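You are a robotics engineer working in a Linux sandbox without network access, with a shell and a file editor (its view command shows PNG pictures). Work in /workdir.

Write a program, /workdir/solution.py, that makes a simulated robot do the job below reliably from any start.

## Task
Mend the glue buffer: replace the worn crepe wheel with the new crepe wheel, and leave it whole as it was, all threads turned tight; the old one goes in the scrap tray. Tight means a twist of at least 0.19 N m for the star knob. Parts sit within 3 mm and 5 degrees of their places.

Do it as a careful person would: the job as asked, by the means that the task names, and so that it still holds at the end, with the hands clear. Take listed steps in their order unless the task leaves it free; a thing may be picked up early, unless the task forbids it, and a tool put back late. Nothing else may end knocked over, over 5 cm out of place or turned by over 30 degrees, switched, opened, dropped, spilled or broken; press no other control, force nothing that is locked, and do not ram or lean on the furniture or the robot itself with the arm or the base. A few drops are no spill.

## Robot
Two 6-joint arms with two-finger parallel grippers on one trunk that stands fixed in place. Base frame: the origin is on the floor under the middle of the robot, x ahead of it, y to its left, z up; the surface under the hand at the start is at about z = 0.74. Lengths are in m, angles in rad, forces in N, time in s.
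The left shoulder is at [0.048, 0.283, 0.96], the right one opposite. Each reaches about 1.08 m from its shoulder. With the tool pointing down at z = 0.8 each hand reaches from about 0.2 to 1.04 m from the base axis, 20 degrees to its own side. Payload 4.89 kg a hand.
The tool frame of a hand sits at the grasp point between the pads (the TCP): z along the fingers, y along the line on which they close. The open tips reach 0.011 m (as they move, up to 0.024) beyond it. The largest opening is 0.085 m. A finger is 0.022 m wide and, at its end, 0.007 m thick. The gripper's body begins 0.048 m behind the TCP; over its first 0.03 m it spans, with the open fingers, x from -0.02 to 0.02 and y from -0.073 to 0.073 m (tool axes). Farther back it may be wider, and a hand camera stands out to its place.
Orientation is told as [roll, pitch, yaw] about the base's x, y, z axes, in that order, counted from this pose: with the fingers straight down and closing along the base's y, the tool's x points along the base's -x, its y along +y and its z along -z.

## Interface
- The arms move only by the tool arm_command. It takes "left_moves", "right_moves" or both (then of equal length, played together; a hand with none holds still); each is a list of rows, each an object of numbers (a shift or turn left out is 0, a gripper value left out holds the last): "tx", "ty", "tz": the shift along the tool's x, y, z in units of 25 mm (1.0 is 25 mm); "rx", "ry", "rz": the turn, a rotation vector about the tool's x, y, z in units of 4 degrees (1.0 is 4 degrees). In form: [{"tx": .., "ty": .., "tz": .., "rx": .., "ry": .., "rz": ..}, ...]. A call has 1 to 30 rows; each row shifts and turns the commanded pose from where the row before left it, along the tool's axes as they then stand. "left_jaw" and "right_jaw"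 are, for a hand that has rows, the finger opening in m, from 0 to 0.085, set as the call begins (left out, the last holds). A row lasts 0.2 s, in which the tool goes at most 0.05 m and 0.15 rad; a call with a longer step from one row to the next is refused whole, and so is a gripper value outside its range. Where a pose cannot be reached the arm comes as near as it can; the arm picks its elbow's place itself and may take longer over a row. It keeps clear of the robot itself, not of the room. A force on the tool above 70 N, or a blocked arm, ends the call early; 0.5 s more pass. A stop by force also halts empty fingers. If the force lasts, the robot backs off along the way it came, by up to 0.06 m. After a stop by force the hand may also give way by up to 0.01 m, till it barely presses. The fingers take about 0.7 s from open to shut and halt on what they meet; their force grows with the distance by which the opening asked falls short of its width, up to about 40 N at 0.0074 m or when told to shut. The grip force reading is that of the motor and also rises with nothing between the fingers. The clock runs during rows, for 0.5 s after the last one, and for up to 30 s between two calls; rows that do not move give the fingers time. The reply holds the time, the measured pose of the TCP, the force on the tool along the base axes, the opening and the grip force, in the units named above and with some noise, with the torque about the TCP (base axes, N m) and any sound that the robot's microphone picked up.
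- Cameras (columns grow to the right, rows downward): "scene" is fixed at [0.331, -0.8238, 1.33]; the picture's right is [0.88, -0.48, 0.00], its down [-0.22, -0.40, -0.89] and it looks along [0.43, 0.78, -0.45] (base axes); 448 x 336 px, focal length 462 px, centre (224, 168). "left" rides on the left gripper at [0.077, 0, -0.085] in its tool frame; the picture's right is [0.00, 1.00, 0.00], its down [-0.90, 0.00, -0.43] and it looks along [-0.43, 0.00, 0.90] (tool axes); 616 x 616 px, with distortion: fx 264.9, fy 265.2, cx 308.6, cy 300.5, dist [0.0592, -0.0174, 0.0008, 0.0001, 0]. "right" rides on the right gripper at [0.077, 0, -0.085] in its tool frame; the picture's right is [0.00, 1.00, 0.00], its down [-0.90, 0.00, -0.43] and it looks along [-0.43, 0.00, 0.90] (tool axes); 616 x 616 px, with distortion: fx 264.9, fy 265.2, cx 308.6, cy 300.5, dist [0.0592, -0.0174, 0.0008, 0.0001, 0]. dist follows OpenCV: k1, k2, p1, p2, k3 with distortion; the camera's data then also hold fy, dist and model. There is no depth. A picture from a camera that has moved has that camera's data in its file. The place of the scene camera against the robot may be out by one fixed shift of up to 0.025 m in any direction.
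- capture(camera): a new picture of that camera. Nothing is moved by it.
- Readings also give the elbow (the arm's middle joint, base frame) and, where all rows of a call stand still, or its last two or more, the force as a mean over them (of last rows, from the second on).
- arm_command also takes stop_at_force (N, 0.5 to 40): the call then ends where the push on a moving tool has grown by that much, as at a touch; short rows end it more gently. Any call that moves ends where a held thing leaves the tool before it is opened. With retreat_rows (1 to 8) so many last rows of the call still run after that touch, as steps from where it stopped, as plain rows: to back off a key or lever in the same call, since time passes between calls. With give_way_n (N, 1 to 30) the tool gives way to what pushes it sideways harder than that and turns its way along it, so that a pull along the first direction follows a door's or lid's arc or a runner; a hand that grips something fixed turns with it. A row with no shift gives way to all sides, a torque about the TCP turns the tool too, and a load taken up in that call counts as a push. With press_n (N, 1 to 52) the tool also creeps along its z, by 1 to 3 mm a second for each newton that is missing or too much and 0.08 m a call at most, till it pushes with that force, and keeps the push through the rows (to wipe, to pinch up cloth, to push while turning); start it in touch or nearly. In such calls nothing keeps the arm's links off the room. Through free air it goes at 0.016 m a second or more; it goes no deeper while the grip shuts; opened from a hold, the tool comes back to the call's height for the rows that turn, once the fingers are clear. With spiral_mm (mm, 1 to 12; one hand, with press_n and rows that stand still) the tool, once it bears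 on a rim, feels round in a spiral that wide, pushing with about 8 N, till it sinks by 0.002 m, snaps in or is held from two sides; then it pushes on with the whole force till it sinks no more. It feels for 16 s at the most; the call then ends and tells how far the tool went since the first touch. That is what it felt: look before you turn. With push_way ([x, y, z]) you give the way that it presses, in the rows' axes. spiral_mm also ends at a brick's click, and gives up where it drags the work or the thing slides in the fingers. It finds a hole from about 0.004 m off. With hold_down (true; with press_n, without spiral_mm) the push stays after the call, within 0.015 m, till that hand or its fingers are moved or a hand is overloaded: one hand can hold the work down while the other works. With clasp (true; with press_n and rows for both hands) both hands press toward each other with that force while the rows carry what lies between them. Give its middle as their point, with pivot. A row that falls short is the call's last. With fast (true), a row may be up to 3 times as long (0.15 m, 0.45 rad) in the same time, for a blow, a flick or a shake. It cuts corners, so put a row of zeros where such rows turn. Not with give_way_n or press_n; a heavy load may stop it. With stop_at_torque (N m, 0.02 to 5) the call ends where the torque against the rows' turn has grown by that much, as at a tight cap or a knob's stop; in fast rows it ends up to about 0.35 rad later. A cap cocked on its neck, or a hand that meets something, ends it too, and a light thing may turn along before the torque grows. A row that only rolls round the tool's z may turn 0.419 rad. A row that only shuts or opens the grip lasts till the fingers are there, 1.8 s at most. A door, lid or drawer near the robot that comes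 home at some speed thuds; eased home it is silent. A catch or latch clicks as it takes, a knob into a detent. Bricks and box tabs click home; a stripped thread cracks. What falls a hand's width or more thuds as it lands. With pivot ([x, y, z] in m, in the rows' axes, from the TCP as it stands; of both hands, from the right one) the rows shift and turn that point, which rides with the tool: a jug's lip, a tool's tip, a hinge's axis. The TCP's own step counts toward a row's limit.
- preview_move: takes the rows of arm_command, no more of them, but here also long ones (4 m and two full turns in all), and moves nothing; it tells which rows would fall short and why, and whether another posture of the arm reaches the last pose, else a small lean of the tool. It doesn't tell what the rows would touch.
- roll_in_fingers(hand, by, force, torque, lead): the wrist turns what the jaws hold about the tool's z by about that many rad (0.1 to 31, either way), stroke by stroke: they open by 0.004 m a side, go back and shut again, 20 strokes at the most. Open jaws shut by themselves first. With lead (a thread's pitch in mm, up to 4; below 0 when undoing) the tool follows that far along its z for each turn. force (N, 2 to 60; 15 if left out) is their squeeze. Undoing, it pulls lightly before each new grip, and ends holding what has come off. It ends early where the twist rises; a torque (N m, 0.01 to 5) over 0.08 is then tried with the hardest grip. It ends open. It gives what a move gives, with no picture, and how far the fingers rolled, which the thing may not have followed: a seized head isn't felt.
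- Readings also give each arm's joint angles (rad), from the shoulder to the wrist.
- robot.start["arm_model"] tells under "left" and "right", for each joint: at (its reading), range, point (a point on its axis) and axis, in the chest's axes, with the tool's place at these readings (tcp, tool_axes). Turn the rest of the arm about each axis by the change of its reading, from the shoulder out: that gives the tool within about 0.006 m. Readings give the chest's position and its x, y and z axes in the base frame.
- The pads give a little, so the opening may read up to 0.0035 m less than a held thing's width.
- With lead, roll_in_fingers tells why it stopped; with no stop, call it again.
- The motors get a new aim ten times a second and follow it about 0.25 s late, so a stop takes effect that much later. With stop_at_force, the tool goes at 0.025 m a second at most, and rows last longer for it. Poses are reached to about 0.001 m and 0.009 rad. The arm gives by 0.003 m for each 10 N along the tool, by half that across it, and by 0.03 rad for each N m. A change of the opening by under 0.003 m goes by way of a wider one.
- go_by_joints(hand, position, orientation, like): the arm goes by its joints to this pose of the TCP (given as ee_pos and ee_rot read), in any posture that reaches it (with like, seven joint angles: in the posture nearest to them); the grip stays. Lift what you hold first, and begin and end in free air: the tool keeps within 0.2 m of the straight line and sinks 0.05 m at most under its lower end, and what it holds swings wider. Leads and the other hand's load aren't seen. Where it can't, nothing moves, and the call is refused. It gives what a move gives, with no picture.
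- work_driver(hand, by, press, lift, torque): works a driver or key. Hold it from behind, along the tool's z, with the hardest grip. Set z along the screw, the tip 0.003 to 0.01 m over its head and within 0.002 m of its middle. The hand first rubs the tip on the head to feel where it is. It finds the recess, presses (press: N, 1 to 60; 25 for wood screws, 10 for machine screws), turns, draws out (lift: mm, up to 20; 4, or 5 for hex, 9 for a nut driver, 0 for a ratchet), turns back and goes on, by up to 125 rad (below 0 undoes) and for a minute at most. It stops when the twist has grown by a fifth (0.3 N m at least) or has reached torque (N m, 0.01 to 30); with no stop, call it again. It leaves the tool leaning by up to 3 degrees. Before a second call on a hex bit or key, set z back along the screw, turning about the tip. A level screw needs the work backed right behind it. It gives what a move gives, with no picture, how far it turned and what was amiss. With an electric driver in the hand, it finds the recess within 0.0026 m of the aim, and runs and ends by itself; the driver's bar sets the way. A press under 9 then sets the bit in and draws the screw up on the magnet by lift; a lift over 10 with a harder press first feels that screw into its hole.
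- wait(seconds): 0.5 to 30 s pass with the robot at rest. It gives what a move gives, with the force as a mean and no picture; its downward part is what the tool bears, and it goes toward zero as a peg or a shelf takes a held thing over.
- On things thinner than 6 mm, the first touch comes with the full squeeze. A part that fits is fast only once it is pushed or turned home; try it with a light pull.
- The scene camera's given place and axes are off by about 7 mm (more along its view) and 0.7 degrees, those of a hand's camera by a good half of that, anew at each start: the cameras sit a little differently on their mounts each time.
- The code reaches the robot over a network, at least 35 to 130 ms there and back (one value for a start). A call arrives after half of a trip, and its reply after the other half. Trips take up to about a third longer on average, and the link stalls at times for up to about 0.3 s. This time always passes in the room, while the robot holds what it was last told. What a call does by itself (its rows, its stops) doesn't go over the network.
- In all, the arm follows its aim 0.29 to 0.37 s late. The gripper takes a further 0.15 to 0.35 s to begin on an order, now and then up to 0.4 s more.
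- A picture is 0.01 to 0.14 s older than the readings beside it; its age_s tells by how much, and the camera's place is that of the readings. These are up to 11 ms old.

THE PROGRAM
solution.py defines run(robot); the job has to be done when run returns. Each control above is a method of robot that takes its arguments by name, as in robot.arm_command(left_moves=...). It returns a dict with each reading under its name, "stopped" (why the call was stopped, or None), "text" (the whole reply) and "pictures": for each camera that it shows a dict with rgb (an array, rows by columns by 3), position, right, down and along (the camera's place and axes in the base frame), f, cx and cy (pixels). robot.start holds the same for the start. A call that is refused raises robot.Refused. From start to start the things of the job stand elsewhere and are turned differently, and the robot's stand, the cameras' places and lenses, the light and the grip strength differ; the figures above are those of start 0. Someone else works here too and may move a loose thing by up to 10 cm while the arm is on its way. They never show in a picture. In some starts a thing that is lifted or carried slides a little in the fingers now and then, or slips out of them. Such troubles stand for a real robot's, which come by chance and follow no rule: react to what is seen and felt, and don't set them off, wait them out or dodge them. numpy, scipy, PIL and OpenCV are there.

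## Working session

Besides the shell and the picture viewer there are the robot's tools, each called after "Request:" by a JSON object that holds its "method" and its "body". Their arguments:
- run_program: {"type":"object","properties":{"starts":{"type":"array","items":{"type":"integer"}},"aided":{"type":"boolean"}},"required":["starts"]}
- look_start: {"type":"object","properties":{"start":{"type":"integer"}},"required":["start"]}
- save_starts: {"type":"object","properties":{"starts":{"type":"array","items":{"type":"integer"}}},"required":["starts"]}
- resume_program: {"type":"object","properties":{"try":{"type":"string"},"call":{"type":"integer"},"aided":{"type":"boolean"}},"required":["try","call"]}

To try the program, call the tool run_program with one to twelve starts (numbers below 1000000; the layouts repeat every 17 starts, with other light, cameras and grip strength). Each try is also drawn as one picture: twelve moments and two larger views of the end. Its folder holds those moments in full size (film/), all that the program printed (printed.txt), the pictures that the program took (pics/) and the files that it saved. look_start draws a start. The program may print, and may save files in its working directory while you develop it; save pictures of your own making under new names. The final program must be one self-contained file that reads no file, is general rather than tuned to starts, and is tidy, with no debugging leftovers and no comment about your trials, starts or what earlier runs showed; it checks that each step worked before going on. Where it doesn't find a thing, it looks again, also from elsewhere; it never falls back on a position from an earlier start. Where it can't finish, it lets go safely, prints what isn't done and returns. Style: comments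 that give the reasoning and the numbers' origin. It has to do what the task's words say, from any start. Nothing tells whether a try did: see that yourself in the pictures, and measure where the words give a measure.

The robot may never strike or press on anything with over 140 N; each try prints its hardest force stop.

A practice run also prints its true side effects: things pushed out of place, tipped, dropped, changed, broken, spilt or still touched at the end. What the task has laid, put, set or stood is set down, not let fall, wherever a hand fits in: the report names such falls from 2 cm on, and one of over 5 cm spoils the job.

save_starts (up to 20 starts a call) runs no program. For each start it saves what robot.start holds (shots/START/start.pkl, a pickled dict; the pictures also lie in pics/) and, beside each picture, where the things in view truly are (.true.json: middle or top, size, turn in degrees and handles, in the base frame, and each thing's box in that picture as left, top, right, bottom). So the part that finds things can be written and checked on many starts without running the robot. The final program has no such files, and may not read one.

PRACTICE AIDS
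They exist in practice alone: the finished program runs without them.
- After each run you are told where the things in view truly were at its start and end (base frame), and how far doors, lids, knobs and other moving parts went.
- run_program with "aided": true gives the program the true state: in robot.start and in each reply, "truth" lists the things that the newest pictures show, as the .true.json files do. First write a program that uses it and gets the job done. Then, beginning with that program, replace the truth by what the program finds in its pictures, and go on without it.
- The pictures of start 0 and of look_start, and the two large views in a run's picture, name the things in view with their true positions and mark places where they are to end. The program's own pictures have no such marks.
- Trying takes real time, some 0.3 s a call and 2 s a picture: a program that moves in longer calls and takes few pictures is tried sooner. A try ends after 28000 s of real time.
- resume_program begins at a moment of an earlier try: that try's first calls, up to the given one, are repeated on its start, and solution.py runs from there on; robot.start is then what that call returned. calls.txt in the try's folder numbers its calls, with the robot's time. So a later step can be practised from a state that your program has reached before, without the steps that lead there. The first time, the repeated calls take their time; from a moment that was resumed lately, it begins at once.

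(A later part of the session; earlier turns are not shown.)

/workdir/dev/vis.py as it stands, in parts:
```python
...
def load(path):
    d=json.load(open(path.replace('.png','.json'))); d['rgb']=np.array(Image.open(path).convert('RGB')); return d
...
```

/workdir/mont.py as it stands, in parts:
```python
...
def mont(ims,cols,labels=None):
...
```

```bash
cd /workdir; ls runs; d=$(ls -d runs/*start4 | tail -1); ls $d; cut -c1-400 $d/printed.txt
```

```text
002_start0
003_start0
004_start0
005_start0
006_start0
007_start0
008_start0
009_start0
010_start0
010_start12
010_start15
010_start2
010_start3
010_start4
010_start6
010_start9
calls.txt
data.pkl
film
film.png
pics
printed.txt
solution.py
survey t 5.0 p [0.6392, -0.1201, 1.1307] e [-0.8 -0.1  0.7] rot [0.003, -0.101, -0.003] F [-0.05, 0.68, 0.26] T [-0.05, 0.02, 0.0] w 0.0853 g 0.1 stop None 
az 0.22818415231760006
high t 7.3 p [0.8293, -0.1046, 0.9956] e [-1.2 -0.1 -0.4] rot [0.003, -0.101, 0.225] F [0.5, 0.1, -0.11] T [0.02, -0.03, -0.03] w 0.0853 g 0.1 stop None 
tilt t 9.1 p [0.8203, -0.1062, 0.9357] e [-0.5  0.6 -0.3] rot [-0.004, -0.4, 0.227] F [0.37, -0.02, 0.4] T [0.0, 0.0, 0.0] w 0.0853 g 0.1 stop None 
cal0 t 11.9 p [0.8498, -0.1001, 0.946] e [-0.2 -0.1 -0. ] rot [0.004, -0.001, 0.225] F [-0.31, 0.07, 0.28] T [-0.03, 0.0, 0.03] w 0.0853 g 0.0 stop None 
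cal1.75 t 15.9 p [0.82, -0.0282, 0.951] e [ 0.5  1.1 -0. ] rot [0.0, -0.002, 1.974] F [-0.24, 0.58, -0.07] T [-0.01, 0.02, -0.01] w 0.0853 g 0.1 stop None 
cal2.3 t 19.4 p [0.8497, -0.0994, 0.946] e [-0.3  0.6 -0. ] rot [0.0, -0.004, 2.524] F [0.09, -0.03, -0.06] T [-0.01, 0.0, 0.0] w 0.0853 g 0.0 stop None 
cal-1.75 t 24.8 p [0.8539, -0.1777, 0.9512] e [ 0.1 -0.8  0.2] rot [0.0, 0.0, -1.52] F [-0.01, -0.09, -0.24] T [-0.01, -0.01, 0.01] w 0.0853 g 0.1 stop None 
cal-2.3 t 28.4 p [0.8503, -0.0998, 0.9461] e [0.3 0.2 0.1] rot [0.0, 0.0, -2.072] F [-0.04, -0.06, 0.06] T [0.02, 0.01, 0.02] w 0.0853 g 0.0 stop None 
wheel_high t 33.5 p [0.8058, -0.3037, 0.9802] e [-1.2  1.3  0.2] rot [-0.001, 0.004, 0.002] F [-0.16, -0.65, -0.1] T [0.0, -0.02, 0.02] w 0.0853 g 0.0 stop None 
wheel_low t 35.4 p [0.8065, -0.3044, 0.84] e [-0.5  0.6  0. ] rot [-0.001, 0.002, 0.002] F [0.31, -0.13, -0.56] T [0.0, -0.01, 0.03] w 0.0853 g 0.1 stop None 
{'stopped': None, 'text': 'right hand would fall short: row 1 (row 1: joint 3 at its end (1 is at the shoulder); short by 0.336 m and 0.0 rad; no clear posture reaches the last pose from here)', 'right hand would fall short': 'row 1 (row 1: joint 3 at its end (1 is at the shoulder); short by 0.336 m and 0.0 rad; no clear posture reaches the last pose from here)', 'truth': [{'name': 'new crepe whee
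```

```bash
cd /workdir && ls -la . dev runs | head -80 && cat dev/lib.py && cat dev/vis.py
```

```text
.:
total 15120
drwxr-xr-x  7 agent agent    4096 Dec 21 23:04 .
drwxr-xr-x 22 root  root     4096 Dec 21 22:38 ..
-rw-r--r--  1 agent agent 1071988 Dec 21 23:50 a.png
-rw-r--r--  1 agent agent 1538779 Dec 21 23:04 b.png
drwxr-xr-x  2 agent agent    4096 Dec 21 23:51 dev
-rw-r--r--  1 agent agent 3381656 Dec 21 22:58 m_hand0.png
-rw-r--r--  1 agent agent 3405651 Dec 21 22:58 m_hand1.png
-rw-r--r--  1 agent agent 2860984 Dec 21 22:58 m_hand2.png
-rw-r--r--  1 agent agent 3168302 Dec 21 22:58 m_scene.png
-rw-r--r--  1 agent agent     975 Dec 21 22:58 mont.py
drwxr-xr-x  2 agent agent    4096 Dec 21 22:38 pics
drwxr-xr-x 18 agent agent    4096 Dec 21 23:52 runs
drwxr-xr-x 19 agent agent    4096 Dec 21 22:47 shots
-rw-r--r--  1 agent agent    4421 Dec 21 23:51 solution.py
drwxr-xr-x  3 agent agent    4096 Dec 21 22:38 start0
-rw-r--r--  1 agent agent     697 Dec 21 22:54 tools_truth.py

dev:
total 56
drwxr-xr-x 2 agent agent 4096 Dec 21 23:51 .
drwxr-xr-x 7 agent agent 4096 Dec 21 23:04 ..
-rw-r--r-- 1 agent agent 1427 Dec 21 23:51 collect1.py
-rw-r--r-- 1 agent agent 1186 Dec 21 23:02 explore1.py
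-rw-r--r-- 1 agent agent 1152 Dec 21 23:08 explore2.py
-rw-r--r-- 1 agent agent 1500 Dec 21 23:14 explore3.py
-rw-r--r-- 1 agent agent  648 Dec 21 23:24 explore4.py
-rw-r--r-- 1 agent agent 2749 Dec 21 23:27 explore5.py
-rw-r--r-- 1 agent agent 2243 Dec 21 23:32 explore6.py
-rw-r--r-- 1 agent agent  691 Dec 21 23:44 explore7.py
-rw-r--r-- 1 agent agent 3474 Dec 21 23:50 geo.py
-rw-r--r-- 1 agent agent 2994 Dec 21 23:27 lib.py
-rw-r--r-- 1 agent agent  176 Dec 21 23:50 mount0.npy
-rw-r--r-- 1 agent agent 1500 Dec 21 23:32 vis.py

runs:
total 72
drwxr-xr-x 18 agent agent 4096 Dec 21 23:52 .
drwxr-xr-x  7 agent agent 4096 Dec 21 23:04 ..
drwxr-xr-x  4 agent agent 4096 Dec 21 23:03 002_start0
drwxr-xr-x  4 agent agent 4096 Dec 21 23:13 003_start0
drwxr-xr-x  4 agent agent 4096 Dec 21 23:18 004_start0
drwxr-xr-x  4 agent agent 4096 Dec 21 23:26 005_start0
drwxr-xr-x  4 agent agent 4096 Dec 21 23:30 006_start0
drwxr-xr-x  4 agent agent 4096 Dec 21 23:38 007_start0
drwxr-xr-x  4 agent agent 4096 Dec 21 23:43 008_start0
drwxr-xr-x  4 agent agent 4096 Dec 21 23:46 009_start0
drwxr-xr-x  4 agent agent 4096 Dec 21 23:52 010_start0
drwxr-xr-x  4 agent agent 4096 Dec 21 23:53 010_start12
drwxr-xr-x  4 agent agent 4096 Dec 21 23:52 010_start15
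drwxr-xr-x  4 agent agent 4096 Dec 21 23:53 010_start2
drwxr-xr-x  4 agent agent 4096 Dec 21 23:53 010_start3
drwxr-xr-x  4 agent agent 4096 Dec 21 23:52 010_start4
drwxr-xr-x  4 agent agent 4096 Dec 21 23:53 010_start6
drwxr-xr-x  4 agent agent 4096 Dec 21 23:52 010_start9
import numpy as np, cv2, pickle, time
from scipy.spatial.transform import Rotation as Rot
R0=np.diag([-1.,1.,-1.])
def rpy2R(rpy): return Rot.from_euler('xyz',rpy).as_matrix()@R0
def down(yaw=0,pitch=0,roll=0): return Rot.from_euler('z',yaw).as_matrix()@Rot.from_euler('xy',[roll,pitch]).as_matrix()@R0
def tips(w): return 0.011+np.sqrt(0.0571**2-(0.03706-(0.085-w)/2)**2)-0.0434
class Arm:
    def __init__(s,robot,side):
        s.r=robot; s.side=side; s.last=robot.start; s.sync()
    def sync(s): s.pc=s.p; s.Rc=s.R
    @property
    def p(s): return np.array(s.last[s.side+'_ee_pos'])
    @property
    def R(s): return rpy2R(s.last[s.side+'_ee_rot'])
    @property
    def F(s): return np.array(s.last.get(s.side+'_mean force',s.last[s.side+'_force']))
    @property
    def w(s): return s.last[s.side+'_gripper_width']
    def rows(s,p,R,step=0.04,rstep=0.13):
        p0,Ra=s.pc,s.Rc
        rv=Rot.from_matrix(Ra.T@R).as_rotvec()
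        n=max(1,int(np.ceil(max(np.linalg.norm(p-p0)/step,np.linalg.norm(rv)/rstep))))
        out=[]
        for i in range(n):
            Ri=Ra@Rot.from_rotvec(rv*i/n).as_matrix()
            t=Ri.T@(p-p0)/n/0.025; r=np.degrees(rv/n)/4
            out.append(dict(tx=t[0],ty=t[1],tz=t[2],rx=r[0],ry=r[1],rz=r[2]))
        return [{k:float(v) for k,v in r.items()} for r in out]
    def cmd(s,rows,jaw=None,**kw):
        a={s.side+'_moves':rows}
        if jaw is not None: a[s.side+'_jaw']=jaw
        s.last=s.r.arm_command(**a,**kw)
        for r in rows:
            s.pc=s.pc+s.Rc@np.array([r.get(k,0) for k in ('tx','ty','tz')])*0.025
            s.Rc=s.Rc@Rot.from_rotvec(np.radians(4)*np.array([r.get(k,0) for k in ('rx','ry','rz')])).as_matrix()
        if s.last['stopped'] or 'press_n' in kw: s.sync()
        return s.last
    def go(s,p,R=None,jaw=None,step=0.04,still=0,**kw):
        R=s.Rc if R is None else R
        rows=s.rows(np.array(p,float),R,step)+[{}]*still
        while rows:
            s.cmd(rows[:30],jaw,**kw); rows=rows[30:]
            if s.last['stopped']: break
        return s.last
    def turn(s,ang,dz=0,jaw=None,step=0.4,still=0,**kw):
        n=int(np.ceil(abs(ang)/step))
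        return s.cmd([{'rz':float(np.degrees(ang/n)/4),'tz':float(dz/n/0.025)}]*n+[{}]*still,jaw,**kw)
    def show(s,tag=''):
        l=s.last;h=s.side
        print(tag,'t',l['clock'],'p',l[h+'_ee_pos'],'e',np.round((s.p-s.pc)*1000,1),'rot',l[h+'_ee_rot'],'F',l.get(h+'_mean force',l[h+'_force']),'T',l[h+'_torque'],'w',l[h+'_gripper_width'],'g',l[h+'_grasp_force'],'stop',l['stopped'],extra(l))
def extra(l):
    return {k:v for k,v in l.items() if not k.startswith(('left','right','chest')) and k not in('text','stopped','clock','truth','pictures')} or ''
def truth(rep,name):
    for t in rep['truth']:
        if t['name']==name and 'centre' in t: return t
def tr(robot,*names,cam='right'):
    r=robot.capture(camera=cam)
    for n in names:
        t=truth(r,n); print('   ',n,t and (t['centre'],t['yaw'],t['tilt']))
    return r
import numpy as np, cv2, json
from PIL import Image
def load(path):
    d=json.load(open(path.replace('.png','.json'))); d['rgb']=np.array(Image.open(path).convert('RGB')); return d
class View:
    def __init__(s,pic,mount=None):
        s.rgb=pic['rgb']; s.R0=np.array([pic['right'],pic['down'],pic['along']],float); s.C0=np.array(pic['position'],float)
        s.f=np.array([pic['f'],pic.get('fy',pic['f'])]); s.c=np.array([pic['cx'],pic['cy']]); s.d=np.array(pic.get('dist',[0]*5),float)
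        s.set(np.zeros(6) if mount is None else mount)
    def set(s,m):
        s.R=cv2.Rodrigues(np.array(m[3:6],float))[0]@s.R0; s.C=s.C0+s.R0.T@np.array(m[:3])
    def project(s,P):
        q=(np.asarray(P)-s.C)@s.R.T; z=np.maximum(q[...,2],1e-3); x=q[...,0]/z; y=q[...,1]/z
        k1,k2,p1,p2,k3=s.d; r2=x*x+y*y; g=1+r2*(k1+r2*(k2+r2*k3))
        return np.stack([x*g+2*p1*x*y+p2*(r2+2*x*x), y*g+p1*(r2+2*y*y)+2*p2*x*y],-1)*s.f+s.c
    def rays(s,uv):
        K=np.array([[s.f[0],0,s.c[0]],[0,s.f[1],s.c[1]],[0,0,1]])
        n=cv2.undistortPoints(np.array(uv,float).reshape(-1,1,2),K,s.d).reshape(-1,2)
        return np.c_[n,np.ones(len(n))]@s.R
    def on_plane(s,uv,z):
        d=s.rays(uv); return s.C+d*((z-s.C[2])/d[:,2])[:,None]
    def ortho(s,c,half,res):
        g=np.arange(-half,half+res/2,res); X,Y=np.meshgrid(g,g,indexing='ij')
        uv=s.project(np.stack([c[0]+X,c[1]+Y,np.full_like(X,c[2])],-1)).astype(np.float32)
        return cv2.remap(s.rgb,uv[...,0],uv[...,1],cv2.INTER_CUBIC)
```

```bash
cd /workdir && cat dev/geo.py && cat dev/collect1.py && cat mont.py
```

```text
import sys; sys.path.insert(0,'dev'); sys.path.insert(0,'.')
from vis import *; from mont import mont
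from scipy.optimize import least_squares
from scipy.ndimage import gaussian_filter1d
def circ(c,r,n=90,a0=0,a1=2*np.pi):
    a=np.linspace(a0,a1,n,endpoint=False); N=np.c_[np.cos(a),np.sin(a),0*a]
    return np.array(c)+N*np.reshape(r(a) if callable(r) else r,(-1,1))
def find(v,P,reach):
    uv=v.project(P); t=np.gradient(uv,axis=0); t/=np.linalg.norm(t,axis=1,keepdims=True); n=np.c_[t[:,1],-t[:,0]]
    s=np.arange(-reach-1,reach+1.01,0.25); q=(uv[:,None]+s[None,:,None]*n[:,None]).astype(np.float32)
    pr=cv2.remap(cv2.GaussianBlur(v.rgb.astype(np.float32),(0,0),0.5),q[...,0],q[...,1],cv2.INTER_CUBIC)
    g=np.linalg.norm(gaussian_filter1d(gaussian_filter1d(pr,1,axis=0),2,axis=1,order=1),axis=2)
    k=g[:,4:-4].argmax(1)+4; i=np.arange(len(k)); a,b,c=g[i,k-1],g[i,k],g[i,k+1]
    d=np.clip(0.5*(a-c)/np.minimum(a-2*b+c,-1e-6),-1,1)
    return uv+n*(s[k]+d*.25)[:,None],n,b
L=lambda f: View(load(f'runs/{f}_right.png'))
S=np.array([0.7,-0.05]); W=np.array([0.657,-0.291])
obs=[] # view, function of x -> points
names=['mx','my','mz','rx','ry','rz','hub_r','fl_r','fh_r','wh_r','wh_z','worn_r','kh_r']
x0=np.array([0,0,0,0,0,0,.019,.024,.0045,.042,.766,.042,.0045])
for f in ['006_start0/pics/089','006_start0/pics/093']: obs.append((L(f),lambda x:circ([*S,.88],x[6])))
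for f in ['006_start0/pics/070','006_start0/pics/072']: obs.append((L(f),lambda x:circ([*S,.892],x[7])))
for f in ['002_start0/pics/022','002_start0/pics/024','002_start0/pics/026']:
    obs.append((L(f),lambda x:circ([*W,.78],x[6]))); obs.append((L(f),lambda x:circ([*W,x[10]],x[9],45,-1.3,1.3) ))
obs.append((L('002_start0/pics/022'),lambda x:circ([*W,x[10]],x[9])))
for f in ['002_start0/pics/012','006_start0/pics/089']: obs.append((L(f),lambda x:circ([*S,x[10]+.1],x[11])))
for f in ['002_start0/pics/012','002_start0/pics/010','002_start0/pics/015','004_start0/pics/000'][:3]: obs.append((L(f),lambda x:circ([*S,.916],x[12],24)))
x=x0.copy(); x[:3]=[0.002,0.005,0.001]
for reach in (4,4,3,3,2,2):
    M=[]
    for v,fn in obs: v.set(x[:6]); M.append(find(v,fn(x),reach))
    def res(x):
        o=[]
        for (v,fn),(m,n,b) in zip(obs,M): v.set(x[:6]); o.append(((v.project(fn(x))-m)*n).sum(1))
        return np.concatenate(o+[(x-x0)/0.01])
    r=least_squares(res,x,loss='cauchy',f_scale=reach/6,x_scale=1e-3); x=r.x
print(dict(zip(names,np.round(x*1000,2).tolist())),np.median(abs(r.fun)))
k=0
for (m,n,b) in M: print(np.round(np.median(abs(r.fun[k:k+len(b)])),2),np.round(np.median(b),2),end=' | '); k+=len(b)
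np.save('dev/mount0.npy',x[:6])
# side views drawn on the vertical plane through the spindle
ims=[]
for f in ['006_start0/pics/118','002_start0/pics/017']:
    v=L(f); v.set(x[:6]); Z,Y=np.meshgrid(np.arange(0.925,0.815,-0.0002),np.arange(-0.075,0.075,0.0002),indexing='ij')
    uv=v.project(np.stack([0*Z+.7,Y-.05,Z],-1)).astype(np.float32); o=cv2.remap(v.rgb,uv[...,0],uv[...,1],cv2.INTER_CUBIC); o=(255*(o/255.)**.65).astype(np.uint8)
    for z in range(820,925,10): r_=int((925-z)*5); o[r_,::6]=(255,0,255); cv2.putText(o,str(z),(0,r_),0,.4,(255,0,255))
    for y in range(-70,71,10): o[:8,(y+75)*5]=(255,0,255)
    ims.append(o)
v=L('002_start0/pics/008'); v.set(x[:6])
for z in (0.83,0.885):
    o=v.ortho([.7,-.05,z],.13,.0005)
    for k in range(20,521,40): o[k,::5]=(255,0,255); o[::5,k]=(255,0,255)
    ims.append(o)
Image.fromarray(mont(ims,2)).save('a.png')
def run(robot):
    A=Arm(robot,'right');B=Arm(robot,'left')
    D=[]
    def snap(tag):
        r=robot.capture(camera='right'); D.append(dict(tag=tag,pic=r['pictures']['right'],truth=r['truth'],p=A.p,R=A.R,w=A.w)); A.show(tag); return r
    B.go([0.40,0.42,1.12],down(0))
    A.go([0.64,-0.12,1.13],down(0,-0.1),still=2); r=snap('survey')
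    k=np.array(truth(r,'star knob')['centre'])+[0,0,0.012]
    az=np.arctan2(k[1]+0.42,k[0]-0.06)+np.arcsin(0.133/np.hypot(k[1]+0.42,k[0]-0.06))*-1
    print('az',az)
    def u(a): return np.array([np.cos(a),np.sin(a),0])
    A.go(k+[0,0,0.08]-0.02*u(az),down(az,-0.1),still=2);snap('high')
    A.go(k+[0,0,0.02]-0.03*u(az),down(az,-0.4),still=2);snap('tilt')
    for a,off,h in [(0,0,0.03),(1.75,0.077,0.035),(2.3,0,0.03),(-1.75,0.077,0.035),(-2.3,0,0.03)]:
        A.go(k+[0,0,h]+off*u(az+a)*0,None)
        A.turn(-((az+a)-np.arctan2(-A.Rc[1,0],-A.Rc[0,0]))+1e-6) if a else None
        A.go(k+[0,0,h]+off*u(az+a),down(az+a),still=2);snap(f'cal{a}')
    A.go(k+[0,0,0.06]);A.turn(-2.3)
    w=np.array(truth(r,'new crepe wheel')['centre'])+[0,0,0.02]
    A.go([w[0],w[1],0.98],down(0),still=2);r=snap('wheel_high')
    w=np.array(truth(r,'new crepe wheel')['centre'])+[0,0,0.02]
    A.go(w+[0,0,0.06],down(0),still=2);snap('wheel_low')
    try:
        print(robot.preview_move(right_moves=[{'tx':-20.0}]))
    except Exception as e: print(e)
    pickle.dump(D,open('data.pkl','wb'))
import pickle,sys,numpy as np,cv2
from PIL import Image
def mont(ims,cols,labels=None):
    h=max(i.shape[0] for i in ims); w=max(i.shape[1] for i in ims)
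    rows=(len(ims)+cols-1)//cols
    M=np.zeros((rows*h,cols*w,3),np.uint8)
    for k,i in enumerate(ims):
        i=np.ascontiguousarray(i).copy()
        if labels: cv2.putText(i,str(labels[k]),(5,20),0,0.6,(255,0,255),2)
        M[k//cols*h:k//cols*h+i.shape[0],k%cols*w:k%cols*w+i.shape[1]]=i
    return M
if __name__=='__main__':
    D=[pickle.load(open(f'shots/{s}/start.pkl','rb')) for s in range(17)]
    Image.fromarray(mont([d['pictures']['scene']['rgb'] for d in D],4,list(range(17)))).save('m_scene.png')
    for part,(a,b) in enumerate([(0,6),(6,12),(12,17)]):
        ims=[];lab=[]
        for s in range(a,b):
            for c in ('right','left'):
                ims.append(D[s]['pictures'][c]['rgb'][60:500]); lab.append(f'{s}{c[0]}')
        Image.fromarray(mont(ims,4,lab)).save(f'm_hand{part}.png')
```

```bash
cd /workdir && cat > dev/show1.py <<'E'
import sys; sys.path.insert(0,'dev'); sys.path.insert(0,'.')
import pickle
from vis import *; from mont import mont
S=[0,2,3,4,6,9,12,15]
D={s:pickle.load(open(f'runs/010_start{s}/data.pkl','rb')) for s in S}
Image.fromarray(mont([D[s][0]['pic']['rgb'] for s in S],4,S)).save('a.png')
Image.fromarray(mont([d['pic']['rgb'] for d in D[3][1:]],3,[d['tag'] for d in D[3][1:]])).save('b.png')
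for t in D[3][0]['truth']: print(t)
print({k:v for k,v in D[3][0]['pic'].items() if k!='rgb'})
E
python dev/show1.py; cat runs/010_start3/printed.txt | cut -c1-260
```

```text
{'name': 'new crepe wheel', 'centre': [0.811, -0.264, 0.76], 'size': [0.084, 0.084, 0.04], 'yaw': 118.0, 'tilt': 0, 'foot_top_z': [0.74, 0.78]}
{'name': 'steel flange', 'centre': [0.75, -0.05, 0.886], 'size': [0.048, 0.048, 0.012], 'yaw': -90.0, 'tilt': 0, 'foot_top_z': [0.88, 0.892]}
{'name': 'star knob', 'centre': [0.75, -0.05, 0.904], 'size': [0.038, 0.038, 0.024], 'yaw': -90.0, 'tilt': 0, 'foot_top_z': [0.892, 0.916]}
{'name': 'worn crepe wheel', 'centre': [0.75, -0.05, 0.86], 'size': [0.084, 0.084, 0.04], 'yaw': -90.0, 'tilt': 0, 'foot_top_z': [0.84, 0.88]}
{'name': 'scrap tray', 'top': [0.72, 0.293, 0.744], 'size': [0.136, 0.126], 'yaw': -58.0}
{'position': array([ 0.5558, -0.1194,  1.2068]), 'right': array([ 0.0013,  1.    , -0.0024]), 'down': array([8.550e-01, 1.000e-04, 5.186e-01]), 'along': array([ 0.5186, -0.0027, -0.855 ]), 'f': 264.9, 'cx': 308.6, 'cy': 300.5, 'fy': 265.2, 'dist': array([ 0.0592, -0.0174,  0.0008,  0.0001,  0.    ]), 'model': 'radial', 'age_s': 0.073}
survey t 4.5 p [0.6406, -0.1183, 1.1303] e [0.6 1.7 0.3] rot [-0.002, -0.099, -0.004] F [0.4, 0.67, 0.28] T [0.01, 0.01, 0.03] w 0.0852 g 0.1 stop None 
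az 0.32151164423503004
high t 6.7 p [0.7301, -0.0583, 0.994] e [-0.9 -2.  -2. ] rot [-0.002, -0.099, 0.321] F [0.61, 0.57, -0.4] T [-0.02, -0.01, 0.0] w 0.0852 g 0.1 stop None 
tilt t 8.6 p [0.721, -0.0601, 0.9368] e [-0.5 -0.6  0.8] rot [0.005, -0.4, 0.318] F [0.23, 0.18, 0.32] T [0.0, 0.03, -0.03] w 0.0852 g 0.1 stop None 
cal0 t 11.8 p [0.7487, -0.049, 0.946] e [-1.3  1.  -0. ] rot [0.002, 0.0, 0.319] F [-0.22, -0.18, 0.22] T [-0.01, 0.01, 0.0] w 0.0852 g 0.1 stop None 
cal1.75 t 16.1 p [0.7133, 0.0177, 0.9494] e [ 0.3  0.2 -1.6] rot [0.005, -0.002, 2.07] F [-0.42, 0.41, 0.15] T [-0.01, 0.0, 0.03] w 0.0852 g 0.1 stop None 
cal2.3 t 19.8 p [0.7508, -0.0501, 0.9463] e [ 0.8 -0.1  0.3] rot [0.002, 0.0, 2.621] F [-0.12, -0.26, -0.03] T [-0.03, 0.0, 0.01] w 0.0852 g 0.0 stop None 
cal-1.75 t 25.2 p [0.7593, -0.1269, 0.9503] e [-1.6 -0.7 -0.7] rot [-0.004, 0.0, -1.429] F [0.01, -1.01, -0.27] T [-0.01, 0.01, -0.03] w 0.0852 g 0.1 stop None 
cal-2.3 t 28.9 p [0.7478, -0.0509, 0.9458] e [-2.2 -0.9 -0.2] rot [-0.002, 0.0, -1.979] F [0.3, 0.01, -0.1] T [0.0, -0.01, 0.0] w 0.0852 g 0.2 stop None 
wheel_high t 34.1 p [0.8072, -0.2635, 0.9828] e [-3.8  0.5  2.8] rot [0.0, -0.002, -0.002] F [0.03, -0.67, 0.13] T [0.0, 0.01, 0.02] w 0.0852 g 0.0 stop None 
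wheel_low t 36.2 p [0.808, -0.2622, 0.8397] e [-3.   1.8 -0.3] rot [0.0, 0.0, 0.0] F [0.3, 0.33, -0.41] T [-0.01, 0.02, -0.03] w 0.0852 g 0.1 stop None 
{'stopped': None, 'text': 'right hand would fall short: row 1 (row 1: joint 3 at its end (1 is at the shoulder); short by 0.344 m and 0.0 rad; no clear posture reaches the last pose from here)', 'right hand would fall short': 'row 1 (row 1: joint 3 at its end 
```

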